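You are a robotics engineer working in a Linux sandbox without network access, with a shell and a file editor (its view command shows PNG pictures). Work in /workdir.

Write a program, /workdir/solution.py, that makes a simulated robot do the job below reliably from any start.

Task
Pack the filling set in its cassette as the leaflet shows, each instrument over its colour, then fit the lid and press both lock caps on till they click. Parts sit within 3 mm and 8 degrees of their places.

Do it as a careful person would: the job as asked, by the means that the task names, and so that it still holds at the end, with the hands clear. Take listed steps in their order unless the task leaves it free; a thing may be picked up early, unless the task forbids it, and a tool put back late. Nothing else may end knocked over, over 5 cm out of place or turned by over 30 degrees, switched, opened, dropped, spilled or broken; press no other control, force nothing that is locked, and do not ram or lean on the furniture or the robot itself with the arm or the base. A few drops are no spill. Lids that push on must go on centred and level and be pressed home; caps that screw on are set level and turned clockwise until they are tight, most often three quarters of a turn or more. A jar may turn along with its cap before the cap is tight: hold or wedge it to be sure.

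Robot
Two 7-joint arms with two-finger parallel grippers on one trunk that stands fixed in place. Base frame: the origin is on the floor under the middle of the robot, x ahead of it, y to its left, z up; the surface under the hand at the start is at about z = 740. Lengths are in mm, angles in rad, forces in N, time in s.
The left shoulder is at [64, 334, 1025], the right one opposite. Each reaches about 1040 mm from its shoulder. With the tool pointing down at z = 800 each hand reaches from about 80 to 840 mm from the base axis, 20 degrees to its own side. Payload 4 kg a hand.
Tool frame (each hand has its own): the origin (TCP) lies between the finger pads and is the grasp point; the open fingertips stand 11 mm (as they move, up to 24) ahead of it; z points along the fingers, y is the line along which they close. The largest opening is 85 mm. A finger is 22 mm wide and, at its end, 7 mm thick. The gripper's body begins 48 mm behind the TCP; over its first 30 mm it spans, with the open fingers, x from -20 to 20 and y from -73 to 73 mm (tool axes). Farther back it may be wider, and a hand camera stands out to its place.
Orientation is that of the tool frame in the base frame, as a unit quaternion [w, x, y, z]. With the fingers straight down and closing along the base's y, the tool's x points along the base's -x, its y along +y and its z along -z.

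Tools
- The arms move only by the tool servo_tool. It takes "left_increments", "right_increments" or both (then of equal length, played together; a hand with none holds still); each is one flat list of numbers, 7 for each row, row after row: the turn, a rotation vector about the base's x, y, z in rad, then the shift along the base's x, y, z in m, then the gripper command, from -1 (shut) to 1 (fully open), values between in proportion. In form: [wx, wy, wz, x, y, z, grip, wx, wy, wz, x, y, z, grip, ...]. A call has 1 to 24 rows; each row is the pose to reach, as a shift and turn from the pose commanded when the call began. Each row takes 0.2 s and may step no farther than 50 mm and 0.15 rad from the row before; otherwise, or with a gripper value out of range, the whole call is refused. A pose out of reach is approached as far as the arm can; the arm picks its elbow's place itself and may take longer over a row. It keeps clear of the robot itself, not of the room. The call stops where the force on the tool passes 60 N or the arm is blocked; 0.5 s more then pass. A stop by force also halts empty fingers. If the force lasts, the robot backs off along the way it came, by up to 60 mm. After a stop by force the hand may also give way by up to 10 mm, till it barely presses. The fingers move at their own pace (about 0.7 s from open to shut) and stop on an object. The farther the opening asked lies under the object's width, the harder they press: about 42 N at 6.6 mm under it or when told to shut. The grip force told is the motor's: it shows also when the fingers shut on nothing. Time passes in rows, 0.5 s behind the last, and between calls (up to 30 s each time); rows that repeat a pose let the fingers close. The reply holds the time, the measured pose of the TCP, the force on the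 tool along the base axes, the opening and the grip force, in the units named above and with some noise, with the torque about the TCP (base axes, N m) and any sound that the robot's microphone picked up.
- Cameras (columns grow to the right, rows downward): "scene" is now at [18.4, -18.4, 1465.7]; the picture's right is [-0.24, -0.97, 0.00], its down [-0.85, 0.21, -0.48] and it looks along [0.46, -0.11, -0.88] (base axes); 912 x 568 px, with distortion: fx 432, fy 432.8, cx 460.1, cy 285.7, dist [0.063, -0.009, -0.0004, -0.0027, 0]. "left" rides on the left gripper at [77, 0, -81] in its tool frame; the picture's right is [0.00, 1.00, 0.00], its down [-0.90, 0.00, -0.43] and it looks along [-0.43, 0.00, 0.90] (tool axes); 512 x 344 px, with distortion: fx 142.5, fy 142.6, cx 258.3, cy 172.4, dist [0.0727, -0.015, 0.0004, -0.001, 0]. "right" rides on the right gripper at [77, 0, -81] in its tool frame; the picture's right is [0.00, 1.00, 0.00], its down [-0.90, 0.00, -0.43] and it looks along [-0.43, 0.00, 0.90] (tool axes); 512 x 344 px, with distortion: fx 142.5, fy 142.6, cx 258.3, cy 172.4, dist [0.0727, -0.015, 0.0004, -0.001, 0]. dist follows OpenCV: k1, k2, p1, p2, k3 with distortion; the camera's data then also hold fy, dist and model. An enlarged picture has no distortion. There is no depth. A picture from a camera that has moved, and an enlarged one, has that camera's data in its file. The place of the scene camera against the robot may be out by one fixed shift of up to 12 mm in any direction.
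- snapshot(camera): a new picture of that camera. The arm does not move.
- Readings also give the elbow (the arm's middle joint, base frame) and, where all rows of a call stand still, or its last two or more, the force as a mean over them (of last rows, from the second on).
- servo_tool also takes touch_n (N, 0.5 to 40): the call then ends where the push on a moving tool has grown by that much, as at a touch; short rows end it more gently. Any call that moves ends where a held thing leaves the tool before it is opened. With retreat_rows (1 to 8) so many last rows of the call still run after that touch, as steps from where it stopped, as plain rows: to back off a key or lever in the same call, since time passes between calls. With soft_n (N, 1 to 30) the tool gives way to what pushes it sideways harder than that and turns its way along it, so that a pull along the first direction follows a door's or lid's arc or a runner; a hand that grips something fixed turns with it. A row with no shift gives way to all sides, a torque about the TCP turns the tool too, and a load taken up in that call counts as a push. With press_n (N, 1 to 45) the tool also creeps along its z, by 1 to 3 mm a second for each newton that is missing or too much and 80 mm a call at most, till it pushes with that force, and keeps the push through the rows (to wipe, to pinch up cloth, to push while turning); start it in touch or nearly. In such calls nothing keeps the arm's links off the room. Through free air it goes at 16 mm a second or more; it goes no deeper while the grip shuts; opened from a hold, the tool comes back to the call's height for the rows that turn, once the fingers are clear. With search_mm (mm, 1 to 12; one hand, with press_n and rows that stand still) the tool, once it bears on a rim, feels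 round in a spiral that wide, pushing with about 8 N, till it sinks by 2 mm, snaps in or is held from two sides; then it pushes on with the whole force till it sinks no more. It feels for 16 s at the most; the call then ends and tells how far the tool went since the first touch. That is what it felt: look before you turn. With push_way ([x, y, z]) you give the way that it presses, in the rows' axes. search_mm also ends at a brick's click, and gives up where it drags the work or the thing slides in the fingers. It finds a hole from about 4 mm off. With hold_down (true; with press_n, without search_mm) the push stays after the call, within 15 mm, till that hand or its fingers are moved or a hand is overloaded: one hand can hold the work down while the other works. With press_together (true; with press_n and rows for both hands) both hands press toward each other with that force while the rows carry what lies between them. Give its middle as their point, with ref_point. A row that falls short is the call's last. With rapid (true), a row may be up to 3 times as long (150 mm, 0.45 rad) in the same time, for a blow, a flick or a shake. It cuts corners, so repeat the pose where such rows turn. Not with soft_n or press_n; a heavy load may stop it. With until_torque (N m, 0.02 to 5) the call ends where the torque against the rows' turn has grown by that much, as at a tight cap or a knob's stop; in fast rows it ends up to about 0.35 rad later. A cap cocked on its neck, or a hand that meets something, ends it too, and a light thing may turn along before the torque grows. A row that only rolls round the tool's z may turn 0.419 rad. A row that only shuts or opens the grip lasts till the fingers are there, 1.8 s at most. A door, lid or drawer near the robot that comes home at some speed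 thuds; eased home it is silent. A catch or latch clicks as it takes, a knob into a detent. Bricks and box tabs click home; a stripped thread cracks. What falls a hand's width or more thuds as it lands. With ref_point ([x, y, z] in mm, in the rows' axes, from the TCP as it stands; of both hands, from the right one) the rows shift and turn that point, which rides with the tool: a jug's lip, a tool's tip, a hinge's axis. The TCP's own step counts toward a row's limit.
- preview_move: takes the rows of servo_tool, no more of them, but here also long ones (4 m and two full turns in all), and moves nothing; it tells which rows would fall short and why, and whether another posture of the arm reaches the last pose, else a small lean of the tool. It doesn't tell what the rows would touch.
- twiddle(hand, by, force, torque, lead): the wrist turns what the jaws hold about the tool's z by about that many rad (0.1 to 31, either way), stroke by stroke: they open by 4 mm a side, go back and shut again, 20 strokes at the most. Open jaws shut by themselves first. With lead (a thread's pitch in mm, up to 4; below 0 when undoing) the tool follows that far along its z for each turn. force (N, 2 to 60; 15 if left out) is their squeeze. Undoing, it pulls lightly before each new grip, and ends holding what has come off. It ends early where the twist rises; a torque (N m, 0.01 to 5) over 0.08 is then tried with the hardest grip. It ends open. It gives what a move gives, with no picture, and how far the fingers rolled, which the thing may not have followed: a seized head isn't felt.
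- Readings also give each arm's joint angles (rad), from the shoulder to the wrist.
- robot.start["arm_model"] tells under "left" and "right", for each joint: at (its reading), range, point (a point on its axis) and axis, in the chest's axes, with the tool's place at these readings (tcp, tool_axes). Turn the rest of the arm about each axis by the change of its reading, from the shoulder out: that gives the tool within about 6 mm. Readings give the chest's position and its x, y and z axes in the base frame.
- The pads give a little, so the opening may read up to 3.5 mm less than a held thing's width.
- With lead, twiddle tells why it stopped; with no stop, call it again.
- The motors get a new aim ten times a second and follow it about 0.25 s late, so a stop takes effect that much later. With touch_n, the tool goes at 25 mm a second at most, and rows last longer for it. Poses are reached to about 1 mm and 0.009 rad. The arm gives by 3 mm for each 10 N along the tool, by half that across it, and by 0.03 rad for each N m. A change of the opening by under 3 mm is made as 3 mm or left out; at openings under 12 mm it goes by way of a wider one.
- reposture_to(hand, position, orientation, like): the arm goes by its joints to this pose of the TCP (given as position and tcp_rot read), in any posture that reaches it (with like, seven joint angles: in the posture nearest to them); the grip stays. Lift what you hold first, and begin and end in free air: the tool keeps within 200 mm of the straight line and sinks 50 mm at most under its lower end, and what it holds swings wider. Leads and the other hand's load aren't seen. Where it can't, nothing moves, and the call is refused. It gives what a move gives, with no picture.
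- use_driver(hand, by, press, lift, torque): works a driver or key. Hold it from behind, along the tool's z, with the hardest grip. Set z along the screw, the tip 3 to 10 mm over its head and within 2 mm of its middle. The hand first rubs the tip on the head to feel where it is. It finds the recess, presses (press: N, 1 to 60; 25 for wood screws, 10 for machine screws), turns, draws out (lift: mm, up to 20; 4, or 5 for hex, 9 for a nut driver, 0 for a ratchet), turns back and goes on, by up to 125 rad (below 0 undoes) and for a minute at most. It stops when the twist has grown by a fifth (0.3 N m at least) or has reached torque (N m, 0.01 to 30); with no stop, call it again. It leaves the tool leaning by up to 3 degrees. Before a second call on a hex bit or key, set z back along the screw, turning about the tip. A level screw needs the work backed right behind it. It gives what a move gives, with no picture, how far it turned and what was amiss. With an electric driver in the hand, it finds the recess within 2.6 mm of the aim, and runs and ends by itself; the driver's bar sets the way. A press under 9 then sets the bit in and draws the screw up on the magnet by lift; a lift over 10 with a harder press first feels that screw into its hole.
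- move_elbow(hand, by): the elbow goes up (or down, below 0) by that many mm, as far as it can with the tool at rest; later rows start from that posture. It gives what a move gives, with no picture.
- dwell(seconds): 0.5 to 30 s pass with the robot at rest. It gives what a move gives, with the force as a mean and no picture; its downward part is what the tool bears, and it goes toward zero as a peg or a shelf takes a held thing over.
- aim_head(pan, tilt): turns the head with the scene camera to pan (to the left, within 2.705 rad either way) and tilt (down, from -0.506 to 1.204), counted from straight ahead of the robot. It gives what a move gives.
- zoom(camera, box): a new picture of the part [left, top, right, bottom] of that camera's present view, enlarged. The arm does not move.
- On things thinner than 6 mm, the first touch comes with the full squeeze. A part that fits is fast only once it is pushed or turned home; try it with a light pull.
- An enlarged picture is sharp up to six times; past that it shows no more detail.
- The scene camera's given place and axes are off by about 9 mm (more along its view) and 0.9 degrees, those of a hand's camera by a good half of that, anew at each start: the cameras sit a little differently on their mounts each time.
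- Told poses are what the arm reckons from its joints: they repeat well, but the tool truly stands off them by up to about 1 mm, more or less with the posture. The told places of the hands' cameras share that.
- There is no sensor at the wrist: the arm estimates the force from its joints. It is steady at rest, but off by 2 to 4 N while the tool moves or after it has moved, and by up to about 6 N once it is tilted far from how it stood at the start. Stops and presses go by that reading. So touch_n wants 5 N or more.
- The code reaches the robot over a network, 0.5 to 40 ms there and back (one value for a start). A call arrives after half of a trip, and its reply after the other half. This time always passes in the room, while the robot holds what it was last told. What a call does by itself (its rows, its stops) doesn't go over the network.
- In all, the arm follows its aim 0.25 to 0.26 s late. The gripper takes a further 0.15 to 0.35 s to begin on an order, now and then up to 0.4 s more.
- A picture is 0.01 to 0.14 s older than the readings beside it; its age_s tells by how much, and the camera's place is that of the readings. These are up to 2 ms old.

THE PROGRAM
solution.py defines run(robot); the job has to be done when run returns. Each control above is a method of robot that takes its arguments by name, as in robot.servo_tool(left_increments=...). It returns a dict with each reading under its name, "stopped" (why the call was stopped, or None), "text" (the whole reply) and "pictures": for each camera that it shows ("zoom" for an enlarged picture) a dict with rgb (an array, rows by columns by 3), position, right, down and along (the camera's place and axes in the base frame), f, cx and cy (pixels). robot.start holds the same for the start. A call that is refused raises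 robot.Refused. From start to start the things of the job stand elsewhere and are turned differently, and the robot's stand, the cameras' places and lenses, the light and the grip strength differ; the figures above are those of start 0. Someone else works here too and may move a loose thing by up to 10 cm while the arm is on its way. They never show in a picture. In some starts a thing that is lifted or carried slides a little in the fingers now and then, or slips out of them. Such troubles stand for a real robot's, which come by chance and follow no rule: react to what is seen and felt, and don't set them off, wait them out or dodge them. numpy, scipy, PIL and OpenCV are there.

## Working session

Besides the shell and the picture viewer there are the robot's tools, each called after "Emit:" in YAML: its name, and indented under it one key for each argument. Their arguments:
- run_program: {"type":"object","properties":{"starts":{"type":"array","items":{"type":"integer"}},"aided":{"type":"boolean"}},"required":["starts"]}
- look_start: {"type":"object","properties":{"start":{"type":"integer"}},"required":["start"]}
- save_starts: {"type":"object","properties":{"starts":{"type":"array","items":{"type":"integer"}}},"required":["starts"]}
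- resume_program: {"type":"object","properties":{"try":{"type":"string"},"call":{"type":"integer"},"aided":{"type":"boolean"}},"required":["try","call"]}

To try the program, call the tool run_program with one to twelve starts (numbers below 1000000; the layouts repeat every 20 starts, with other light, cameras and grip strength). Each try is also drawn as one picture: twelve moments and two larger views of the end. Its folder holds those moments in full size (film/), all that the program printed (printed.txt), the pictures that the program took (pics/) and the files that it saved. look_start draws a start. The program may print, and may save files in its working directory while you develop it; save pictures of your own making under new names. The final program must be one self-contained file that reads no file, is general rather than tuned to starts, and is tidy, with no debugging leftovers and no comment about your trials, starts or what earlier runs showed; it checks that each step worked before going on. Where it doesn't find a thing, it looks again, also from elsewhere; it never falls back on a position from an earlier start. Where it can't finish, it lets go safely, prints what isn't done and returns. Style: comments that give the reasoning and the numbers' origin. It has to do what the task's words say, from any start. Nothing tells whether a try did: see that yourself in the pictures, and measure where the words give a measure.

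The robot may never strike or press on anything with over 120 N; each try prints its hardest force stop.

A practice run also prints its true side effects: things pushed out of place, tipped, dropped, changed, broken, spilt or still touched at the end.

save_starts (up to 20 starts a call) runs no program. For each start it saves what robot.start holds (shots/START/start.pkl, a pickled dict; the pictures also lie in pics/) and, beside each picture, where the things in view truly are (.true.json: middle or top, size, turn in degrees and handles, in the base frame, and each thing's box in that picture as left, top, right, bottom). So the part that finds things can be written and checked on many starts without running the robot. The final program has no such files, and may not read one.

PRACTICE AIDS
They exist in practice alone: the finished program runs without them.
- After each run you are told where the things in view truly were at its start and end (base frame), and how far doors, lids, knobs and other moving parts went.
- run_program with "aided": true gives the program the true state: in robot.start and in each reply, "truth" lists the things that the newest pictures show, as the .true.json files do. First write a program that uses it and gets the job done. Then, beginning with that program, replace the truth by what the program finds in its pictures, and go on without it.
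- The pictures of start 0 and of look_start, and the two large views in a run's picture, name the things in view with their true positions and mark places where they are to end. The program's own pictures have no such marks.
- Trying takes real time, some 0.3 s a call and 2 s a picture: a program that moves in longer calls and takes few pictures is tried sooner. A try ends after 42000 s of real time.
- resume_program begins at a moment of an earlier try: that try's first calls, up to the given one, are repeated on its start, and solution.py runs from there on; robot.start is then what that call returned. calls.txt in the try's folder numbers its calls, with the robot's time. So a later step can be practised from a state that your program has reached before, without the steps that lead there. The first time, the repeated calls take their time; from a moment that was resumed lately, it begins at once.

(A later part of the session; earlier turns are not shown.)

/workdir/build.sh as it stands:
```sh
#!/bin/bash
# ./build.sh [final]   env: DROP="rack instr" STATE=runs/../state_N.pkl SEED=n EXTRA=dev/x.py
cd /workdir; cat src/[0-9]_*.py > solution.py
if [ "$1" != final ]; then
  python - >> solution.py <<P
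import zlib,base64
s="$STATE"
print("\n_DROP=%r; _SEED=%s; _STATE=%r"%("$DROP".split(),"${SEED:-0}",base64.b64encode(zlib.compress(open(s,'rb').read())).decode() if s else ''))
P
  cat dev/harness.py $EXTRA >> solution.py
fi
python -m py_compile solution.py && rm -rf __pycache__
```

View /tmp/o.png

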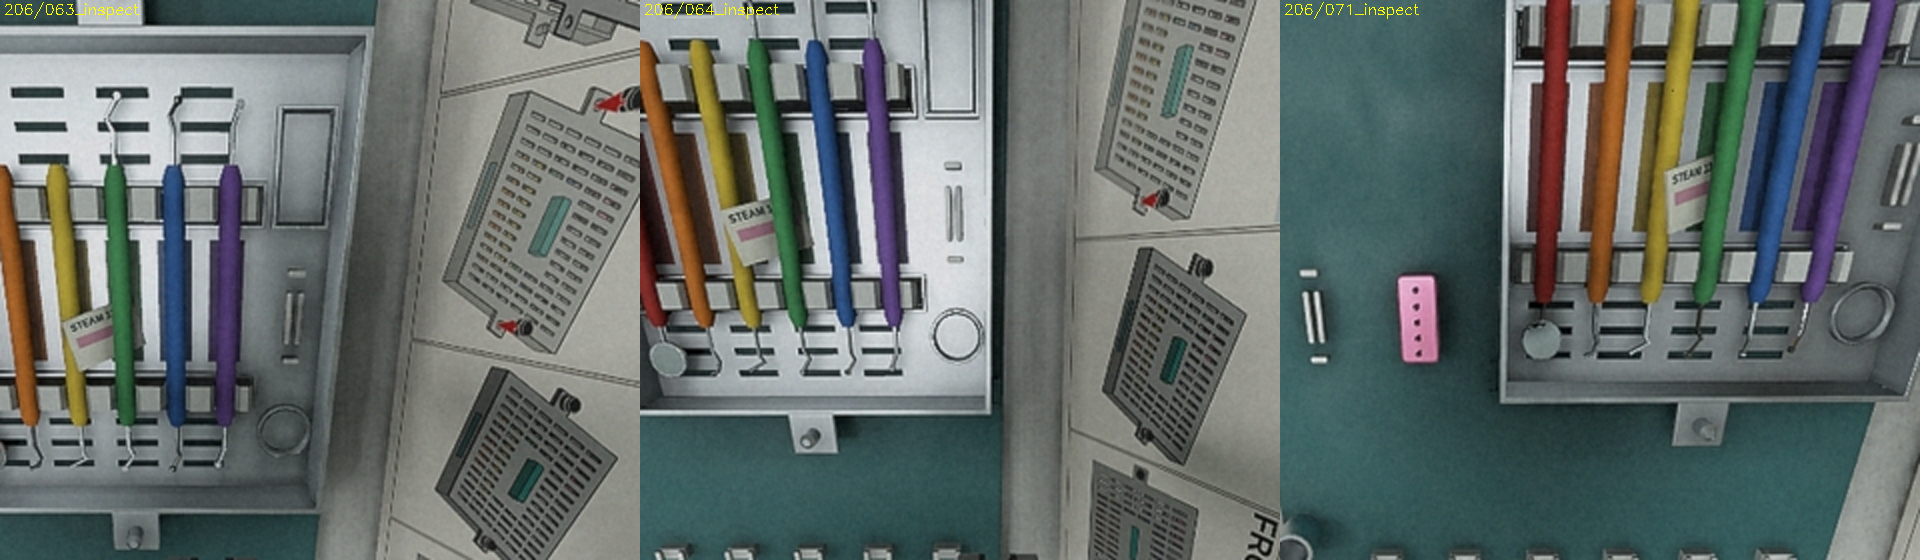

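```bash
cd /workdir; for s in 200 202; do echo == $s; grep "cal " runs/038_start$s/log.txt | cut -c1-150; n=$(grep -n "plan notched" runs/038_start$s/log.txt | head -1 | cut -d: -f1); sed -n "$n,\$p" runs/038_start$s/log.txt | awk '/plan red/{exit} /feel/{f=f " " $4 $5; next} {if(f)print "   feels" f; f=""; print}' | sed 's/off//g' | grep -v grip | cut -c1-170; done
```

```text
== 200
[  38   58.3] cal left [-5.33  1.71  8.7   0.27  0.4   0.54] [473.46 -86.03 750.17] -0.31
[  82  109.4] cal right [ 0.74 -2.7   2.34 -0.4  -0.31 -0.17] [473.16 -84.85 750.17] -0.0
[  92  124.0] plan notched rack right (-136.2,55.1,0.0|89.9 t0) (-15.0,-42.0,2.5|-0.0 t0) w 12 lean 0 0
[  95  157.7]    follow #18 0.79 (-136.2,55.1,0.0|89.9 t0) -> (-135.7,54.8,0.0|90.0 t0)
[  97  159.7]    follow #19 0.80 (-135.7,54.8,0.0|90.0 t0) -> (-135.6,54.9,0.0|90.0 t0)
[ 103  168.7]      inhand 0.62 [-0.2, -0.1, 0.6, 0.3, 0.5, -0.2] slid 0.68 [-1.2, -0.1, 1.9, 1.1, -0.1, -0.2]
[ 103  168.7]    follow #20 0.81 (0.0,0.0,0.0|-0.0 t0) -> (-0.2,0.1,0.0|-0.0 t0)
[ 104  170.0]      held (-14.2,-42.4,60.6|-0.3 t1) [-14.2 -42.4  64.6] 11.6 []
   feels feel5.98 feel5.68 feel5.58 feel3.38 feel6.38 feel7.48 feel2.48 feel8.28 feel7.68 feel8.48 feel7.28 feel7.78 feel7.68 feel8.48 feel6.88 feel8.58 feel7.38 feel8.48
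[ 240  285.4] LOWER FAILED notched rack 11.6
   feels feel2.53
[ 259  306.3] inspect [-135.54   54.87    0.  ] () right
[ 259  306.3]    spot #22 notched rack ['0.67(-136.6,54.7,0.0|90.1 t0)', '0.57(-136.6,30.6,0.0|90.1 t0)']
[ 259  306.3] FIND notched rack (-136.6,54.7,0.0|90.1 t0) []
[ 260  306.3] plan notched rack right (-136.6,54.7,0.0|-89.9 t0) (-15.0,-42.0,2.5|180.0 t0) w 12 lean 0 0
[ 262  320.8]    follow #23 0.81 (-136.6,54.7,0.0|-89.9 t0) -> (-136.1,54.9,0.0|-89.9 t0)
[ 264  322.8]    follow #24 0.78 (-136.1,54.9,0.0|-89.9 t0) -> (-136.2,54.6,0.0|-89.9 t0)
[ 270  331.5]      inhand 0.65 [-0.8, -0.0, -0.3, 0.1, 0.2, -0.0] slid 0.67 [-1.2, -0.1, 0.1, 0.8, 0.0, -0.0]
[ 270  331.5]    follow #25 0.82 (0.0,0.0,0.0|-0.0 t0) -> (-0.8,-0.6,0.0|0.0 t0)
[ 271  332.9]      held (-14.4,-41.6,59.7|179.9 t0) [-14.4 -41.6  63.7] 11.6 []
   feels feel1.32
[ 284  345.1]    follow #26 0.68 (-15.0,-42.0,2.5|180.0 t0) -> (-15.3,-42.1,2.5|180.0 t0)
[ 284  345.1] packed notched rack (-15.3,-42.1,2.5|180.0 t0)
[ 285  345.1] plan notched rack right (-186.3,55.1,0.0|89.9 t0) (-15.0,42.0,2.5|-0.0 t0) w 12 lean 0 0
[ 288  349.4]    follow #27 0.80 (-186.3,55.1,0.0|89.9 t0) -> (-184.7,55.6,0.0|90.0 t0)
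[ 290  351.5]    follow #28 0.76 (-184.7,55.6,0.0|90.0 t0) -> (-184.7,55.2,0.0|90.0 t0)
[ 296  360.4]      inhand 0.68 [-0.3, 0.3, -0.1, 0.3, 0.1, 0.0] slid 0.68 [-0.2, 0.1, -0.2, 1.6, 0.2, 0.1]
[ 296  360.4]    follow #29 0.83 (0.0,0.0,0.0|-0.0 t0) -> (0.1,-0.4,0.0|0.0 t0)
[ 297  361.7]      held (-14.7,42.5,59.3|0.2 t0) [-14.7  42.5  63.3] 11.6 []
   feels feel1.12
[ 311  374.7]    follow #30 0.67 (-15.0,42.0,2.5|-0.0 t0) -> (-15.5,42.5,2.5|-0.0 t0)
[ 311  374.7] packed notched rack (-15.5,42.5,2.5|-0.0 t0)
== 202
[  40   62.1] cal left [-4.35  2.81  9.93  0.04  0.01  0.67] [472.96  15.4  749.87] 0.08
[  87  117.7] cal right [-2.62  4.26  7.6   0.11 -0.02  0.67] [472.92  15.65 750.27] -0.13
[  97  132.6] plan notched rack right (-185.6,54.8,0.0|90.0 t0) (-15.0,-42.0,2.5|-0.0 t0) w 12 lean 0 0
[ 100  166.9]    follow #18 0.72 (-185.6,54.8,0.0|90.0 t0) -> (-186.2,54.5,0.0|90.0 t0)
[ 102  169.8]    follow #19 0.70 (-186.2,54.5,0.0|90.0 t0) -> (-186.2,54.6,0.0|90.0 t0)
[ 108  178.9]      inhand 0.40 [-0.6, -0.3, -0.7, -0.6, -0.0, 0.3] slid 0.52 [0.4, -0.3, -3.0, -1.4, 1.7, 0.5]
[ 108  178.9]    follow #20 0.72 (0.0,0.0,0.0|-0.0 t0) -> (-0.2,0.3,0.0|0.0 t0)
[ 109  180.4]      held (-14.4,-42.0,59.4|0.2 t1) [-14.4 -42.1  63.4] 11.7 []
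   feels feel5.59 feel5.69 feel5.69 feel5.49 feel6.29 feel6.99 feel4.69 feel6.29 feel4.89 feel7.09 feel1.19
[ 195  255.0]    follow #21 0.53 (-15.0,-42.0,2.5|-0.0 t0) -> (-15.8,-42.9,2.5|0.0 t0)
[ 195  255.0] packed notched rack (-15.8,-42.9,2.5|0.0 t0)
[ 196  255.0] plan notched rack right (-135.6,54.8,0.0|90.0 t0) (-15.0,42.0,2.5|-0.0 t0) w 12 lean 0 0
[ 199  259.5]    follow #22 0.71 (-135.6,54.8,0.0|90.0 t0) -> (-136.1,54.0,0.0|90.0 t0)
[ 201  261.6]    follow #23 0.67 (-136.1,54.0,0.0|90.0 t0) -> (-136.1,54.1,0.0|90.0 t0)
[ 207  270.7]      inhand 0.43 [-1.2, -0.4, -0.6, -0.4, 0.1, 0.1] slid 0.46 [1.2, 0.4, -4.1, -2.1, 2.3, 0.7]
[ 207  270.7]    follow #24 0.74 (0.0,0.0,0.0|-0.0 t0) -> (-1.0,-1.0,0.0|0.0 t0)
[ 208  272.2]      held (-13.2,42.2,59.0|0.3 t0) [-13.2  42.2  63. ] 11.7 []
   feels feel1.37
[ 221  284.7]    follow #25 0.59 (-15.0,42.0,2.5|-0.0 t0) -> (-15.4,42.7,2.5|-0.2 t0)
[ 221  284.7] packed notched rack (-15.4,42.7,2.5|-0.2 t0)
```

```bash
cd /workdir; show(){ n=$(grep -n "plan $2" runs/038_start$1/log.txt | head -1 | cut -d: -f1); sed -n "$n,\$p" runs/038_start$1/log.txt | awk '/packed/{print; exit} /feel/{f=f " " $4 $5; next} {if(f)print "   feels" f; f=""; print}' | sed 's/off//g' | cut -c1-170; }; show 200 card; show 202 pot; show 210 bur
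```

```text
[ 464  538.5] plan card right (-183.4,-64.9,0.0|-90.0 t0) (77.0,-6.0,2.5|-90.0 t0) w 1.8 lean 0 0
[ 466  540.9]    follow #55 0.79 (-183.4,-64.9,0.0|-90.0 t0) -> (-182.3,-64.5,0.0|-89.5 t0)
[ 468  542.5]    follow #56 0.84 (-182.3,-64.5,0.0|-89.5 t0) -> (-182.0,-64.9,0.0|-89.5 t0)
[ 470  545.8]    grip 0 1.6 21.8
[ 473  549.6]      inhand 0.54 [0.0, -0.2, 0.0, -0.3, -0.0, -0.0] slid 0.64 [-2.4, 0.3, 4.3, -0.3, -0.6, -1.9]
[ 473  549.6]    follow #57 0.82 (0.0,0.0,0.0|-0.0 t0) -> (-0.1,-0.2,0.0|-0.0 t0)
[ 474  550.9]      held (76.9,-6.0,60.6|-90.0 t0) [76.9 -6.  72.6] 1.6 []
   feels feel3.62 feel3.22 feel3.52 feel3.42 feel3.22 feel3.22 feel3.52 feel3.32 feel3.32 feel0.42 feel0.31
[ 521  591.7]    grip 5.3 4.8 0.0
[ 524  594.1]    follow #58 0.89 (77.0,-6.0,2.5|-90.0 t0) -> (77.5,-5.6,2.5|-89.9 t0)
[ 524  594.1] packed card (77.5,-5.6,2.5|-89.9 t0)
[ 412  490.9] plan pot right (-196.4,-151.9,0.0|-0.0 t0) (77.0,-64.0,2.5|180.0 t0) w 22 lean 15 15
[ 415  497.2]    follow #54 0.76 (-196.4,-151.9,0.0|-0.0 t0) -> (-196.2,-151.9,0.0|-0.5 t0)
[ 417  499.5]    follow #55 0.78 (-196.2,-151.9,0.0|-0.0 t0) -> (-196.8,-151.9,0.0|2.8 t0)
[ 419  502.8]    grip 0 21.4 33.5
[ 425  511.5]      inhand 0.26 [-0.1, -0.0, -0.0, -0.1, 0.0, 0.0] slid 0.61 [1.2, 0.1, 1.5, -0.0, 1.4, 0.0]
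[ 425  511.5]    follow #56 0.61 (0.0,0.0,0.0|-0.0 t0) -> (0.5,1.1,0.0|0.3 t0)
[ 426  513.1]      held (76.9,-63.9,59.9|-179.9 t0) [ 76.9 -63.9  74. ] 21.4 []
   feels feel5.98 feel5.98 feel5.78 feel6.08 feel4.88 feel5.88 feel5.88 feel5.28 feel5.78 feel5.88 feel5.78 feel5.88 feel0.78
[ 522  595.4]    grip 25.5 25.7 0.2
[ 525  597.9]    follow #57 0.78 (77.0,-64.0,2.5|180.0 t0) -> (76.7,-64.3,2.5|171.5 t0)
[ 525  597.9] packed pot (76.7,-64.3,2.5|0.0 t0)
[ 398  556.9] plan bur holder right (-133.3,-65.1,0.0|89.8 t0) (77.0,56.0,2.5|90.0 t0) w 40 lean 0 0
[ 400  560.6]    follow #66 0.79 (-133.3,-65.1,0.0|89.8 t0) -> (-133.3,-65.4,0.0|89.8 t0)
[ 402  562.8]    follow #67 0.80 (-133.3,-65.4,0.0|89.8 t0) -> (-133.6,-65.7,0.0|89.8 t0)
[ 404  566.6]    grip 0 40.0 24.2
[ 407  570.2]      inhand 0.62 [1.1, -0.9, 0.9, 0.3, -0.1, 0.0] slid 0.69 [0.7, -0.9, 2.1, 0.7, 1.6, 0.3]
[ 407  570.2]    follow #68 0.73 (0.0,0.0,0.0|-0.0 t0) -> (-0.1,-0.3,0.0|-0.1 t0)
[ 408  571.6]      held (76.2,55.1,61.1|90.1 t0) [76.2 55.1 68.1] 40.0 []
   feels feel3.07 feel2.87 feel3.67 feel2.97 feel2.87 feel7.97 feel7.77 feel11.57
[ 469  624.8] LOWER FAILED bur holder 34.7
[ 470  625.9]    grip 43.5 43.1 0.0
[ 477  633.5] inspect [76.76 54.35  0.  ] () right
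[ 477  633.5]    spot #70 bur holder ['0.70(76.2,55.4,2.5|-89.4 t0)', '0.32(73.3,60.3,29.0|88.8 t90)']
[ 477  633.5] FIND bur holder (76.2,55.4,2.5|-89.4 t0) []
[ 477  633.5] packed bur holder (76.2,55.4,2.5|-89.4 t0)
```

```bash
cd /workdir; rm -f runs/0[0-2]*/*.pkl.bak; DROP="rack instr pot bur lid cap" ./build.sh
```

```text
(no output)
```

Emit:
run_program:
  starts: [300,301,302,303,304,305,312,313,315,317,318,319]
  aided: true

```text
start 300: the program ran to its end; ended at 1484 s after 800 calls; force stops 0; side effects: none; picture: runs/039_start300/film.png
truly, at the start (base frame, mm): small bur holder middle [341.0, -150.0, 762.0], turned -90.0 degrees; small steel pot middle [257.0, -253.0, 762.0], turned -164.0 degrees; indicator card middle [291.0, -150.0, 762.0], turned -90.0 degrees; notched rack middle [338.0, -30.0, 759.0], turned 0.0 degrees; notched rack middle [288.0, -30.0, 759.0], turned 0.0 degrees; red handled mirror middle [361.0, -341.0, 763.0], turned -90.0 degrees; orange handled probe middle [451.0, -340.0, 763.0], turned -90.0 degrees; yellow handled probe middle [540.0, -339.0, 763.0], turned -90.0 degrees; green handled excavator middle [316.0, -327.0, 763.0], turned -90.0 degrees; blue handled plugger middle [496.0, -327.0, 763.0], turned -90.0 degrees; purple handled burnisher middle [406.0, -327.0, 763.0], turned -90.0 degrees; slotted steel lid middle [449.0, 153.0, 760.0], turned 0.0 degrees; lock cap middle [288.0, 185.0, 757.0], turned -90.0 degrees; lock cap middle [289.0, 149.0, 757.0], turned 113.0 degrees; leaflet middle [693.0, -77.0, 873.0], turned -91.0 degrees; filling set cassette middle [474.0, -85.0, 771.0], turned -90.0 degrees
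truly, at the end (base frame, mm): small bur holder middle [540.0, -55.0, 774.0], turned -63.0 degrees; small steel pot middle [552.0, -148.0, 765.0], turned 20.0 degrees; indicator card middle [551.0, -90.0, 765.0], turned -90.0 degrees; notched rack middle [459.0, -126.0, 762.0], turned 90.0 degrees; notched rack middle [458.0, -42.0, 762.0], turned -90.0 degrees; red handled mirror middle [399.0, -100.0, 766.0], turned -90.0 degrees; orange handled probe middle [423.0, -98.0, 766.0], turned -90.0 degrees; yellow handled probe middle [448.0, -98.0, 766.0], turned -90.0 degrees; green handled excavator middle [470.0, -84.0, 766.0], turned -90.0 degrees; blue handled plugger middle [494.0, -85.0, 766.0], turned -90.0 degrees; purple handled burnisher middle [518.0, -84.0, 766.0], turned -90.0 degrees; slotted steel lid middle [449.0, 153.0, 760.0], turned 0.0 degrees; lock cap middle [288.0, 185.0, 757.0], turned -90.0 degrees; lock cap middle [289.0, 149.0, 757.0], turned 113.0 degrees; orange t-shirt middle [725.0, 320.0, 779.0], its own corners (two of the hem, then the upper outer ends) [[644.0, 325.0, 746.0], [720.0, 343.0, 745.0], [741.0, 222.0, 745.0], [664.0, 393.0, 747.0]], the middle of its top edge [817.0, 268.0, 746.0], 17% lying open; linen tub middle [716.0, 310.0, 782.0], turned -90.0 degrees
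Stopped: the bur holder is not to be seen
Not done: bur holder, lid, lock cap, lock cap

start 301: the program ran to its end; ended at 1508 s after 1048 calls; force stops 0; side effects: none; picture: runs/039_start301/film.png
truly, at the start (base frame, mm): small bur holder middle [320.0, 125.0, 762.0], turned 171.0 degrees; small steel pot middle [243.0, 4.0, 756.0], turned 150.0 degrees; indicator card middle [291.0, -100.0, 762.0], turned -90.0 degrees; notched rack middle [338.0, 20.0, 759.0], turned 0.0 degrees; notched rack middle [288.0, 20.0, 759.0], turned 0.0 degrees; red handled mirror middle [361.0, -291.0, 763.0], turned -90.0 degrees; orange handled probe middle [451.0, -290.0, 763.0], turned -90.0 degrees; yellow handled probe middle [540.0, -289.0, 763.0], turned -90.0 degrees; green handled excavator middle [316.0, -277.0, 763.0], turned -90.0 degrees; blue handled plugger middle [496.0, -277.0, 763.0], turned -90.0 degrees; purple handled burnisher middle [406.0, -277.0, 763.0], turned -90.0 degrees; slotted steel lid middle [470.0, 264.0, 760.0], turned -92.0 degrees; lock cap middle [287.0, 264.0, 757.0], turned -105.0 degrees; lock cap middle [281.0, 174.0, 757.0], turned 37.0 degrees; filling set cassette middle [474.0, -35.0, 771.0], turned -90.0 degrees; work board middle [416.0, -35.0, 751.0], turned -90.0 degrees
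truly, at the end (base frame, mm): small bur holder middle [551.0, 21.0, 765.0], turned -90.0 degrees; small steel pot middle [552.0, -99.0, 765.0], turned 156.0 degrees; indicator card middle [552.0, -41.0, 765.0], turned -90.0 degrees; notched rack middle [460.0, -76.0, 762.0], turned -90.0 degrees; notched rack middle [460.0, 8.0, 762.0], turned -90.0 degrees; red handled mirror middle [400.0, -49.0, 766.0], turned -90.0 degrees; orange handled probe middle [424.0, -48.0, 766.0], turned -90.0 degrees; yellow handled probe middle [449.0, -46.0, 765.0], turned -90.0 degrees; green handled excavator middle [472.0, -34.0, 766.0], turned -90.0 degrees; blue handled plugger middle [496.0, -34.0, 766.0], turned -90.0 degrees; purple handled burnisher middle [520.0, -34.0, 766.0], turned -90.0 degrees; slotted steel lid middle [475.0, -35.0, 790.0], turned -90.0 degrees; lock cap middle [475.0, -145.0, 791.0], turned -10.0 degrees; lock cap middle [475.0, 77.0, 791.0], turned -144.0 degrees; orange t-shirt middle [725.0, 370.0, 779.0], its own corners (two of the hem, then the upper outer ends) [[644.0, 375.0, 746.0], [720.0, 393.0, 745.0], [741.0, 272.0, 745.0], [664.0, 443.0, 747.0]], the middle of its top edge [817.0, 318.0, 746.0], 17% lying open; linen tub middle [716.0, 360.0, 782.0], turned -90.0 degrees
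The set is packed and locked.

start 302: the program ran to its end; ended at 201 s after 106 calls; force stops 0; side effects: none; picture: runs/039_start302/film.png
truly, at the start (base frame, mm): small bur holder middle [341.0, -50.0, 762.0], turned -90.0 degrees; small steel pot middle [277.0, -137.0, 762.0], turned -27.0 degrees; indicator card middle [291.0, -50.0, 762.0], turned -90.0 degrees; notched rack middle [338.0, 70.0, 759.0], turned 0.0 degrees; notched rack middle [288.0, 70.0, 759.0], turned 0.0 degrees; red handled mirror middle [361.0, -241.0, 763.0], turned -90.0 degrees; orange handled probe middle [451.0, -240.0, 763.0], turned -90.0 degrees; yellow handled probe middle [540.0, -240.0, 763.0], turned -90.0 degrees; green handled excavator middle [316.0, -227.0, 763.0], turned -90.0 degrees; blue handled plugger middle [496.0, -227.0, 763.0], turned -90.0 degrees; purple handled burnisher middle [406.0, -227.0, 763.0], turned -90.0 degrees; slotted steel lid middle [449.0, 253.0, 760.0], turned 0.0 degrees; lock cap middle [288.0, 285.0, 757.0], turned -90.0 degrees; lock cap middle [288.0, 215.0, 757.0], turned -90.0 degrees; filling set cassette middle [474.0, 15.0, 771.0], turned -90.0 degrees; work board middle [416.0, 15.0, 751.0], turned -90.0 degrees
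truly, at the end (base frame, mm): small bur holder middle [341.0, -50.0, 762.0], turned -90.0 degrees; small steel pot middle [277.0, -137.0, 762.0], turned -27.0 degrees; indicator card middle [291.0, -50.0, 762.0], turned -90.0 degrees; notched rack middle [459.0, 11.0, 759.0], turned -122.0 degrees; notched rack middle [288.0, 70.0, 759.0], turned 0.0 degrees; red handled mirror middle [361.0, -241.0, 763.0], turned -90.0 degrees; orange handled probe middle [451.0, -240.0, 763.0], turned -90.0 degrees; yellow handled probe middle [540.0, -240.0, 763.0], turned -90.0 degrees; green handled excavator middle [316.0, -227.0, 763.0], turned -90.0 degrees; blue handled plugger middle [496.0, -227.0, 763.0], turned -90.0 degrees; purple handled burnisher middle [406.0, -227.0, 763.0], turned -90.0 degrees; slotted steel lid middle [449.0, 253.0, 760.0], turned 0.0 degrees; lock cap middle [288.0, 285.0, 757.0], turned -90.0 degrees; lock cap middle [288.0, 215.0, 757.0], turned -90.0 degrees; orange t-shirt middle [725.0, 420.0, 779.0], its own corners (two of the hem, then the upper outer ends) [[644.0, 425.0, 746.0], [720.0, 443.0, 745.0], [741.0, 322.0, 745.0], [664.0, 493.0, 747.0]], the middle of its top edge [817.0, 367.0, 746.0], 17% lying open; linen tub middle [716.0, 410.0, 782.0], turned -90.0 degrees
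Stopped: the notched rack can't be gripped where it lies
Not done: notched rack, notched rack, red instrument, orange instrument, yellow instrument, green instrument, blue instrument, purple instrument, card, pot, bur holder, lid, lock cap, lock cap

start 303: the program ran to its end; ended at 291 s after 159 calls; force stops 0; side effects: none; picture: runs/039_start303/film.png
truly, at the start (base frame, mm): small bur holder middle [402.0, -169.0, 762.0], turned 95.0 degrees; small steel pot middle [308.0, -272.0, 762.0], turned 30.0 degrees; indicator card middle [341.0, -150.0, 762.0], turned -90.0 degrees; notched rack middle [388.0, -30.0, 759.0], turned 0.0 degrees; notched rack middle [348.0, 11.0, 759.0], turned -8.0 degrees; red handled mirror middle [411.0, -341.0, 763.0], turned -90.0 degrees; orange handled probe middle [501.0, -340.0, 763.0], turned -90.0 degrees; yellow handled probe middle [590.0, -340.0, 763.0], turned -90.0 degrees; green handled excavator middle [366.0, -327.0, 763.0], turned -90.0 degrees; blue handled plugger middle [546.0, -327.0, 763.0], turned -90.0 degrees; purple handled burnisher middle [456.0, -327.0, 763.0], turned -90.0 degrees; slotted steel lid middle [499.0, 153.0, 760.0], turned 0.0 degrees; lock cap middle [338.0, 185.0, 757.0], turned -90.0 degrees; lock cap middle [340.0, 144.0, 757.0], turned 26.0 degrees; filling set cassette middle [524.0, -85.0, 771.0], turned -90.0 degrees; leaflet middle [754.0, -87.0, 873.0], turned -89.0 degrees
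truly, at the end (base frame, mm): small bur holder middle [402.0, -169.0, 762.0], turned 95.0 degrees; small steel pot middle [308.0, -272.0, 762.0], turned 30.0 degrees; indicator card middle [341.0, -150.0, 762.0], turned -90.0 degrees; notched rack middle [509.0, -127.0, 762.0], turned -90.0 degrees; notched rack middle [506.0, -56.0, 763.0], turned 90.0 degrees; red handled mirror middle [411.0, -341.0, 763.0], turned -90.0 degrees; orange handled probe middle [501.0, -340.0, 763.0], turned -90.0 degrees; yellow handled probe middle [590.0, -339.0, 763.0], turned -90.0 degrees; green handled excavator middle [366.0, -327.0, 763.0], turned -90.0 degrees; blue handled plugger middle [546.0, -327.0, 763.0], turned -90.0 degrees; purple handled burnisher middle [456.0, -327.0, 763.0], turned -90.0 degrees; slotted steel lid middle [499.0, 153.0, 760.0], turned 0.0 degrees; lock cap middle [338.0, 185.0, 757.0], turned -90.0 degrees; lock cap middle [340.0, 144.0, 757.0], turned 26.0 degrees; orange t-shirt middle [775.0, 320.0, 779.0], its own corners (two of the hem, then the upper outer ends) [[694.0, 325.0, 746.0], [770.0, 343.0, 745.0], [791.0, 222.0, 745.0], [714.0, 393.0, 747.0]], the middle of its top edge [867.0, 267.0, 746.0], 17% lying open; linen tub middle [766.0, 310.0, 782.0], turned -90.0 degrees
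Stopped: the notched rack can't be gripped where it lies
Not done: notched rack, red instrument, orange instrument, yellow instrument, green instrument, blue instrument, purple instrument, card, pot, bur holder, lid, lock cap, lock cap

start 304: the program ran to its end; ended at 1165 s after 834 calls; force stops 0; side effects: none; picture: runs/039_start304/film.png
truly, at the start (base frame, mm): small bur holder middle [441.0, -150.0, 762.0], turned -90.0 degrees; small steel pot middle [371.0, -273.0, 762.0], turned 43.0 degrees; indicator card middle [391.0, -150.0, 762.0], turned -90.0 degrees; notched rack middle [438.0, -30.0, 759.0], turned 0.0 degrees; notched rack middle [388.0, -30.0, 759.0], turned 0.0 degrees; red handled mirror middle [461.0, -341.0, 763.0], turned -90.0 degrees; orange handled probe middle [551.0, -340.0, 763.0], turned -90.0 degrees; yellow handled probe middle [640.0, -339.0, 763.0], turned -90.0 degrees; green handled excavator middle [416.0, -327.0, 763.0], turned -90.0 degrees; blue handled plugger middle [596.0, -327.0, 763.0], turned -90.0 degrees; purple handled burnisher middle [506.0, -327.0, 763.0], turned -90.0 degrees; slotted steel lid middle [549.0, 153.0, 760.0], turned 0.0 degrees; lock cap middle [390.0, 150.0, 757.0], turned -42.0 degrees; lock cap middle [385.0, 75.0, 757.0], turned -170.0 degrees; work board middle [516.0, -85.0, 751.0], turned -90.0 degrees; filling set cassette middle [574.0, -85.0, 771.0], turned -90.0 degrees
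truly, at the end (base frame, mm): small bur holder middle [651.0, -28.0, 765.0], turned -90.0 degrees; small steel pot middle [652.0, -148.0, 765.0], turned -35.0 degrees; indicator card middle [652.0, -91.0, 765.0], turned -90.0 degrees; notched rack middle [560.0, -126.0, 762.0], turned -90.0 degrees; notched rack middle [560.0, -43.0, 762.0], turned -90.0 degrees; red handled mirror middle [500.0, -99.0, 766.0], turned -90.0 degrees; orange handled probe middle [524.0, -98.0, 766.0], turned -90.0 degrees; yellow handled probe middle [549.0, -97.0, 765.0], turned -90.0 degrees; green handled excavator middle [572.0, -85.0, 766.0], turned -90.0 degrees; blue handled plugger middle [596.0, -83.0, 766.0], turned -90.0 degrees; purple handled burnisher middle [620.0, -85.0, 766.0], turned -90.0 degrees; slotted steel lid middle [575.0, -85.0, 790.0], turned -90.0 degrees; lock cap middle [574.0, 27.0, 791.0], turned -41.0 degrees; lock cap middle [575.0, -195.0, 791.0], turned 108.0 degrees; linen tub middle [816.0, 310.0, 782.0], turned -90.0 degrees; orange t-shirt middle [825.0, 320.0, 779.0], its own corners (two of the hem, then the upper outer ends) [[744.0, 325.0, 746.0], [820.0, 343.0, 745.0], [841.0, 222.0, 745.0], [764.0, 393.0, 747.0]], the middle of its top edge [917.0, 268.0, 746.0], 17% lying open
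The set is packed and locked.

start 305: the program ran to its end; ended at 1603 s after 1051 calls; force stops 0; side effects: none; picture: runs/039_start305/film.png
truly, at the start (base frame, mm): small bur holder middle [391.0, -50.0, 762.0], turned -90.0 degrees; small steel pot middle [510.0, -137.0, 762.0], turned -26.0 degrees; indicator card middle [341.0, -50.0, 762.0], turned -90.0 degrees; notched rack middle [388.0, 70.0, 759.0], turned 0.0 degrees; notched rack middle [329.0, 59.0, 759.0], turned 10.0 degrees; red handled mirror middle [411.0, -241.0, 763.0], turned -90.0 degrees; orange handled probe middle [501.0, -240.0, 763.0], turned -90.0 degrees; yellow handled probe middle [590.0, -239.0, 763.0], turned -90.0 degrees; green handled excavator middle [366.0, -227.0, 763.0], turned -90.0 degrees; blue handled plugger middle [546.0, -227.0, 763.0], turned -90.0 degrees; purple handled burnisher middle [456.0, -227.0, 763.0], turned -90.0 degrees; slotted steel lid middle [499.0, 253.0, 760.0], turned 0.0 degrees; lock cap middle [327.0, 255.0, 757.0], turned -105.0 degrees; lock cap middle [338.0, 215.0, 757.0], turned -90.0 degrees; filling set cassette middle [524.0, 15.0, 771.0], turned -90.0 degrees; work board middle [466.0, 15.0, 751.0], turned -90.0 degrees
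truly, at the end (base frame, mm): small bur holder middle [602.0, 72.0, 765.0], turned -90.0 degrees; small steel pot middle [602.0, -47.0, 765.0], turned -42.0 degrees; indicator card middle [588.0, 7.0, 758.0], turned -92.0 degrees; notched rack middle [510.0, -26.0, 762.0], turned -90.0 degrees; notched rack middle [510.0, 58.0, 762.0], turned -90.0 degrees; red handled mirror middle [450.0, 1.0, 766.0], turned -90.0 degrees; orange handled probe middle [474.0, 2.0, 766.0], turned -90.0 degrees; yellow handled probe middle [499.0, 4.0, 766.0], turned -90.0 degrees; green handled excavator middle [522.0, 15.0, 766.0], turned -90.0 degrees; blue handled plugger middle [546.0, 16.0, 766.0], turned -90.0 degrees; purple handled burnisher middle [570.0, 16.0, 766.0], turned -90.0 degrees; slotted steel lid middle [525.0, 15.0, 790.0], turned -90.0 degrees; lock cap middle [524.0, 127.0, 791.0], turned -70.0 degrees; lock cap middle [525.0, -95.0, 791.0], turned -28.0 degrees; orange t-shirt middle [775.0, 420.0, 779.0], its own corners (two of the hem, then the upper outer ends) [[694.0, 425.0, 746.0], [770.0, 443.0, 745.0], [791.0, 322.0, 745.0], [714.0, 493.0, 747.0]], the middle of its top edge [867.0, 368.0, 746.0], 17% lying open; linen tub middle [766.0, 410.0, 782.0], turned -90.0 degrees
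Not done: card

start 312: the program ran to its end; ended at 1225 s after 804 calls; force stops 0; side effects: none; picture: runs/039_start312/film.png
truly, at the start (base frame, mm): small bur holder middle [341.0, -100.0, 762.0], turned -90.0 degrees; small steel pot middle [265.0, -195.0, 762.0], turned 45.0 degrees; indicator card middle [291.0, -100.0, 762.0], turned -90.0 degrees; notched rack middle [338.0, 20.0, 759.0], turned 0.0 degrees; notched rack middle [288.0, 20.0, 759.0], turned 0.0 degrees; red handled mirror middle [361.0, -291.0, 763.0], turned -90.0 degrees; orange handled probe middle [451.0, -290.0, 763.0], turned -90.0 degrees; yellow handled probe middle [540.0, -289.0, 763.0], turned -90.0 degrees; green handled excavator middle [316.0, -277.0, 763.0], turned -90.0 degrees; blue handled plugger middle [496.0, -277.0, 763.0], turned -90.0 degrees; purple handled burnisher middle [406.0, -277.0, 763.0], turned -90.0 degrees; slotted steel lid middle [449.0, 203.0, 760.0], turned 0.0 degrees; lock cap middle [288.0, 235.0, 757.0], turned -90.0 degrees; lock cap middle [299.0, 144.0, 757.0], turned -95.0 degrees; filling set cassette middle [474.0, -35.0, 771.0], turned -90.0 degrees; work board middle [416.0, -35.0, 751.0], turned -90.0 degrees
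truly, at the end (base frame, mm): small bur holder middle [551.0, 21.0, 765.0], turned -90.0 degrees; small steel pot middle [551.0, -98.0, 765.0], turned 60.0 degrees; indicator card middle [551.0, -40.0, 765.0], turned -90.0 degrees; notched rack middle [460.0, -76.0, 762.0], turned -90.0 degrees; notched rack middle [459.0, 8.0, 762.0], turned -90.0 degrees; red handled mirror middle [399.0, -49.0, 766.0], turned -90.0 degrees; orange handled probe middle [424.0, -48.0, 766.0], turned -90.0 degrees; yellow handled probe middle [446.0, -47.0, 765.0], turned -90.0 degrees; green handled excavator middle [471.0, -34.0, 766.0], turned -90.0 degrees; blue handled plugger middle [495.0, -35.0, 766.0], turned -90.0 degrees; purple handled burnisher middle [519.0, -35.0, 766.0], turned -90.0 degrees; slotted steel lid middle [474.0, -35.0, 790.0], turned -90.0 degrees; lock cap middle [474.0, 76.0, 791.0], turned -34.0 degrees; lock cap middle [475.0, -146.0, 791.0], turned -122.0 degrees; orange t-shirt middle [725.0, 370.0, 779.0], its own corners (two of the hem, then the upper outer ends) [[644.0, 375.0, 746.0], [720.0, 393.0, 745.0], [741.0, 272.0, 745.0], [664.0, 443.0, 747.0]], the middle of its top edge [817.0, 318.0, 746.0], 17% lying open; linen tub middle [716.0, 360.0, 782.0], turned -90.0 degrees
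The set is packed and locked.

start 313: the program ran to its end; ended at 4764 s after 4295 calls; force stops 0; side effects: none; picture: runs/039_start313/film.png
truly, at the start (base frame, mm): small bur holder middle [341.0, -100.0, 762.0], turned -90.0 degrees; small steel pot middle [539.0, -194.0, 762.0], turned 156.0 degrees; indicator card middle [291.0, -100.0, 762.0], turned -90.0 degrees; notched rack middle [338.0, 20.0, 759.0], turned 0.0 degrees; notched rack middle [288.0, 20.0, 759.0], turned 0.0 degrees; red handled mirror middle [361.0, -291.0, 763.0], turned -90.0 degrees; orange handled probe middle [451.0, -290.0, 763.0], turned -90.0 degrees; yellow handled probe middle [540.0, -289.0, 763.0], turned -90.0 degrees; green handled excavator middle [316.0, -277.0, 763.0], turned -90.0 degrees; blue handled plugger middle [496.0, -277.0, 763.0], turned -90.0 degrees; purple handled burnisher middle [406.0, -277.0, 763.0], turned -90.0 degrees; slotted steel lid middle [449.0, 203.0, 760.0], turned 0.0 degrees; lock cap middle [284.0, 119.0, 757.0], turned 93.0 degrees; lock cap middle [297.0, 198.0, 757.0], turned -50.0 degrees; leaflet middle [692.0, -47.0, 873.0], turned -91.0 degrees; filling set cassette middle [474.0, -35.0, 771.0], turned -90.0 degrees
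truly, at the end (base frame, mm): small bur holder middle [552.0, 22.0, 765.0], turned 90.0 degrees; small steel pot middle [552.0, -98.0, 765.0], turned 43.0 degrees; indicator card middle [552.0, -40.0, 765.0], turned -90.0 degrees; notched rack middle [460.0, 8.0, 762.0], turned -90.0 degrees; notched rack middle [460.0, -76.0, 762.0], turned -90.0 degrees; red handled mirror middle [400.0, -50.0, 766.0], turned -90.0 degrees; orange handled probe middle [424.0, -47.0, 766.0], turned -90.0 degrees; yellow handled probe middle [449.0, -47.0, 766.0], turned -90.0 degrees; green handled excavator middle [472.0, -34.0, 766.0], turned -90.0 degrees; blue handled plugger middle [496.0, -34.0, 766.0], turned -90.0 degrees; purple handled burnisher middle [520.0, -35.0, 766.0], turned -90.0 degrees; slotted steel lid middle [475.0, -35.0, 790.0], turned -90.0 degrees; lock cap middle [359.0, -20.0, 757.0], turned 96.0 degrees; lock cap middle [297.0, 198.0, 757.0], turned -50.0 degrees; orange t-shirt middle [725.0, 370.0, 779.0], its own corners (two of the hem, then the upper outer ends) [[644.0, 375.0, 746.0], [720.0, 393.0, 745.0], [741.0, 272.0, 745.0], [664.0, 443.0, 747.0]], the middle of its top edge [817.0, 318.0, 746.0], 17% lying open; linen tub middle [716.0, 360.0, 782.0], turned -90.0 degrees
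Stopped: the lock cap won't go into its place
Not done: purple instrument, lock cap, lock cap

start 315: the program ran to its end; ended at 2089 s after 976 calls; force stops 0; side effects: set pot on the floor; pressed on passage with the arm or base; picture: runs/039_start315/film.png
truly, at the start (base frame, mm): small bur holder middle [341.0, -150.0, 762.0], turned -90.0 degrees; small steel pot middle [243.0, -229.0, 756.0], turned 119.0 degrees; indicator card middle [291.0, -150.0, 762.0], turned -90.0 degrees; notched rack middle [338.0, -30.0, 759.0], turned 0.0 degrees; notched rack middle [292.0, -1.0, 759.0], turned 173.0 degrees; red handled mirror middle [361.0, -341.0, 763.0], turned -90.0 degrees; orange handled probe middle [451.0, -340.0, 763.0], turned -90.0 degrees; yellow handled probe middle [540.0, -339.0, 763.0], turned -90.0 degrees; green handled excavator middle [316.0, -327.0, 763.0], turned -90.0 degrees; blue handled plugger middle [496.0, -327.0, 763.0], turned -90.0 degrees; purple handled burnisher middle [406.0, -327.0, 763.0], turned -90.0 degrees; slotted steel lid middle [449.0, 153.0, 760.0], turned 0.0 degrees; lock cap middle [302.0, 215.0, 757.0], turned 93.0 degrees; lock cap middle [295.0, 138.0, 757.0], turned 23.0 degrees; filling set cassette middle [474.0, -85.0, 771.0], turned -90.0 degrees; work board middle [416.0, -85.0, 751.0], turned -90.0 degrees
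truly, at the end (base frame, mm): small bur holder middle [552.0, -29.0, 765.0], turned -90.0 degrees; small steel pot middle [-598.0, 144.0, 11.0], turned 12.0 degrees; indicator card middle [551.0, -92.0, 765.0], turned -90.0 degrees; notched rack middle [460.0, -43.0, 762.0], turned 90.0 degrees; notched rack middle [459.0, -127.0, 762.0], turned -90.0 degrees; red handled mirror middle [400.0, -100.0, 766.0], turned -90.0 degrees; orange handled probe middle [423.0, -99.0, 766.0], turned -90.0 degrees; yellow handled probe middle [447.0, -96.0, 767.0], turned -90.0 degrees; green handled excavator middle [472.0, -85.0, 766.0], turned -90.0 degrees; blue handled plugger middle [496.0, -86.0, 766.0], turned -90.0 degrees; purple handled burnisher middle [519.0, -85.0, 766.0], turned -90.0 degrees; slotted steel lid middle [449.0, 153.0, 760.0], turned 0.0 degrees; lock cap middle [302.0, 215.0, 757.0], turned 93.0 degrees; lock cap middle [295.0, 138.0, 757.0], turned 23.0 degrees; orange t-shirt middle [725.0, 320.0, 779.0], its own corners (two of the hem, then the upper outer ends) [[644.0, 325.0, 746.0], [720.0, 343.0, 745.0], [741.0, 222.0, 745.0], [664.0, 393.0, 747.0]], the middle of its top edge [817.0, 268.0, 746.0], 17% lying open; linen tub middle [716.0, 310.0, 782.0], turned -90.0 degrees
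Stopped: the pot is not to be seen
Not done: pot, lid, lock cap, lock cap

start 317: the program ran to its end; ended at 1639 s after 1062 calls; force stops 0; side effects: none; picture: runs/039_start317/film.png
truly, at the start (base frame, mm): small bur holder middle [444.0, -139.0, 762.0], turned 11.0 degrees; small steel pot middle [325.0, 10.0, 751.0], turned 87.0 degrees; indicator card middle [391.0, -100.0, 762.0], turned -90.0 degrees; notched rack middle [438.0, 20.0, 759.0], turned 0.0 degrees; notched rack middle [388.0, 20.0, 759.0], turned 0.0 degrees; red handled mirror middle [461.0, -291.0, 763.0], turned -90.0 degrees; orange handled probe middle [551.0, -290.0, 763.0], turned -90.0 degrees; yellow handled probe middle [640.0, -289.0, 763.0], turned -90.0 degrees; green handled excavator middle [416.0, -277.0, 763.0], turned -90.0 degrees; blue handled plugger middle [596.0, -277.0, 763.0], turned -90.0 degrees; purple handled burnisher middle [506.0, -277.0, 763.0], turned -90.0 degrees; slotted steel lid middle [549.0, 203.0, 760.0], turned 0.0 degrees; lock cap middle [401.0, 248.0, 757.0], turned -26.0 degrees; lock cap middle [402.0, 149.0, 757.0], turned 36.0 degrees; filling set cassette middle [574.0, -35.0, 771.0], turned -90.0 degrees; work board middle [516.0, -35.0, 751.0], turned -90.0 degrees
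truly, at the end (base frame, mm): small bur holder middle [651.0, 21.0, 765.0], turned 90.0 degrees; small steel pot middle [651.0, -98.0, 765.0], turned 145.0 degrees; indicator card middle [650.0, -40.0, 765.0], turned -90.0 degrees; notched rack middle [558.0, -76.0, 762.0], turned -90.0 degrees; notched rack middle [558.0, 8.0, 762.0], turned -90.0 degrees; red handled mirror middle [498.0, -48.0, 766.0], turned -90.0 degrees; orange handled probe middle [522.0, -46.0, 766.0], turned -90.0 degrees; yellow handled probe middle [545.0, -46.0, 765.0], turned -90.0 degrees; green handled excavator middle [570.0, -34.0, 766.0], turned -90.0 degrees; blue handled plugger middle [594.0, -34.0, 766.0], turned -90.0 degrees; purple handled burnisher middle [619.0, -34.0, 766.0], turned -90.0 degrees; slotted steel lid middle [574.0, -34.0, 790.0], turned -90.0 degrees; lock cap middle [574.0, 77.0, 791.0], turned -61.0 degrees; lock cap middle [574.0, -145.0, 791.0], turned 33.0 degrees; linen tub middle [816.0, 360.0, 782.0], turned -90.0 degrees; orange t-shirt middle [825.0, 370.0, 779.0], its own corners (two of the hem, then the upper outer ends) [[744.0, 375.0, 746.0], [820.0, 393.0, 745.0], [841.0, 272.0, 745.0], [764.0, 443.0, 747.0]], the middle of its top edge [917.0, 318.0, 746.0], 17% lying open
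The set is packed and locked.

start 318: the program ran to its end; ended at 335 s after 159 calls; force stops 0; side effects: none; picture: runs/039_start318/film.png
truly, at the start (base frame, mm): small bur holder middle [341.0, -100.0, 762.0], turned -90.0 degrees; small steel pot middle [278.0, -185.0, 762.0], turned -110.0 degrees; indicator card middle [291.0, -100.0, 762.0], turned -90.0 degrees; notched rack middle [338.0, 20.0, 759.0], turned 0.0 degrees; notched rack middle [288.0, 20.0, 759.0], turned 0.0 degrees; red handled mirror middle [361.0, -291.0, 763.0], turned -90.0 degrees; orange handled probe middle [451.0, -290.0, 763.0], turned -90.0 degrees; yellow handled probe middle [540.0, -289.0, 763.0], turned -90.0 degrees; green handled excavator middle [316.0, -277.0, 763.0], turned -90.0 degrees; blue handled plugger middle [496.0, -277.0, 763.0], turned -90.0 degrees; purple handled burnisher middle [406.0, -277.0, 763.0], turned -90.0 degrees; slotted steel lid middle [449.0, 203.0, 760.0], turned 0.0 degrees; lock cap middle [288.0, 235.0, 757.0], turned -90.0 degrees; lock cap middle [293.0, 118.0, 757.0], turned -75.0 degrees; filling set cassette middle [474.0, -35.0, 771.0], turned -90.0 degrees; work board middle [416.0, -35.0, 751.0], turned -90.0 degrees
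truly, at the end (base frame, mm): small bur holder middle [341.0, -100.0, 762.0], turned -90.0 degrees; small steel pot middle [278.0, -185.0, 762.0], turned -110.0 degrees; indicator card middle [291.0, -100.0, 762.0], turned -90.0 degrees; notched rack middle [459.0, -77.0, 762.0], turned -90.0 degrees; notched rack middle [358.0, 28.0, 777.0], turned -180.0 degrees; red handled mirror middle [361.0, -291.0, 763.0], turned -90.0 degrees; orange handled probe middle [451.0, -290.0, 763.0], turned -90.0 degrees; yellow handled probe middle [540.0, -289.0, 763.0], turned -90.0 degrees; green handled excavator middle [316.0, -277.0, 763.0], turned -90.0 degrees; blue handled plugger middle [496.0, -277.0, 763.0], turned -90.0 degrees; purple handled burnisher middle [406.0, -277.0, 763.0], turned -90.0 degrees; slotted steel lid middle [449.0, 203.0, 760.0], turned 0.0 degrees; lock cap middle [288.0, 235.0, 757.0], turned -90.0 degrees; lock cap middle [293.0, 118.0, 757.0], turned -75.0 degrees; orange t-shirt middle [725.0, 370.0, 779.0], its own corners (two of the hem, then the upper outer ends) [[644.0, 375.0, 746.0], [720.0, 393.0, 745.0], [741.0, 272.0, 745.0], [664.0, 443.0, 747.0]], the middle of its top edge [817.0, 318.0, 746.0], 17% lying open; linen tub middle [716.0, 360.0, 782.0], turned -90.0 degrees
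Stopped: the notched rack can't be gripped where it lies
Not done: notched rack, red instrument, orange instrument, yellow instrument, green instrument, blue instrument, purple instrument, card, pot, bur holder, lid, lock cap, lock cap

start 319: the program ran to its end; ended at 1620 s after 1071 calls; force stops 0; side effects: none; picture: runs/039_start319/film.png
truly, at the start (base frame, mm): small bur holder middle [541.0, -100.0, 762.0], turned -90.0 degrees; small steel pot middle [653.0, -189.0, 762.0], turned 66.0 degrees; indicator card middle [491.0, -100.0, 762.0], turned -90.0 degrees; notched rack middle [538.0, 20.0, 759.0], turned 0.0 degrees; notched rack middle [488.0, 20.0, 759.0], turned 0.0 degrees; red handled mirror middle [561.0, -291.0, 763.0], turned -90.0 degrees; orange handled probe middle [651.0, -290.0, 763.0], turned -90.0 degrees; yellow handled probe middle [740.0, -289.0, 763.0], turned -90.0 degrees; green handled excavator middle [516.0, -277.0, 763.0], turned -90.0 degrees; blue handled plugger middle [696.0, -277.0, 763.0], turned -90.0 degrees; purple handled burnisher middle [606.0, -277.0, 763.0], turned -90.0 degrees; slotted steel lid middle [646.0, 226.0, 760.0], turned 179.0 degrees; lock cap middle [490.0, 257.0, 757.0], turned -130.0 degrees; lock cap middle [479.0, 184.0, 757.0], turned -136.0 degrees; work board middle [616.0, -35.0, 751.0], turned -90.0 degrees; filling set cassette middle [674.0, -35.0, 771.0], turned -90.0 degrees
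truly, at the end (base frame, mm): small bur holder middle [751.0, 22.0, 765.0], turned -90.0 degrees; small steel pot middle [752.0, -98.0, 765.0], turned -154.0 degrees; indicator card middle [752.0, -40.0, 765.0], turned -90.0 degrees; notched rack middle [659.0, 8.0, 762.0], turned -90.0 degrees; notched rack middle [660.0, -76.0, 762.0], turned 90.0 degrees; red handled mirror middle [600.0, -49.0, 766.0], turned -89.0 degrees; orange handled probe middle [624.0, -48.0, 766.0], turned -89.0 degrees; yellow handled probe middle [647.0, -47.0, 767.0], turned -89.0 degrees; green handled excavator middle [672.0, -34.0, 766.0], turned -89.0 degrees; blue handled plugger middle [695.0, -34.0, 766.0], turned -89.0 degrees; purple handled burnisher middle [719.0, -34.0, 766.0], turned -89.0 degrees; slotted steel lid middle [675.0, -34.0, 790.0], turned 90.0 degrees; lock cap middle [675.0, 77.0, 791.0], turned -148.0 degrees; lock cap middle [675.0, -145.0, 791.0], turned 168.0 degrees; work board middle [616.0, -35.0, 751.0], turned -90.0 degrees
The set is packed and locked.
```

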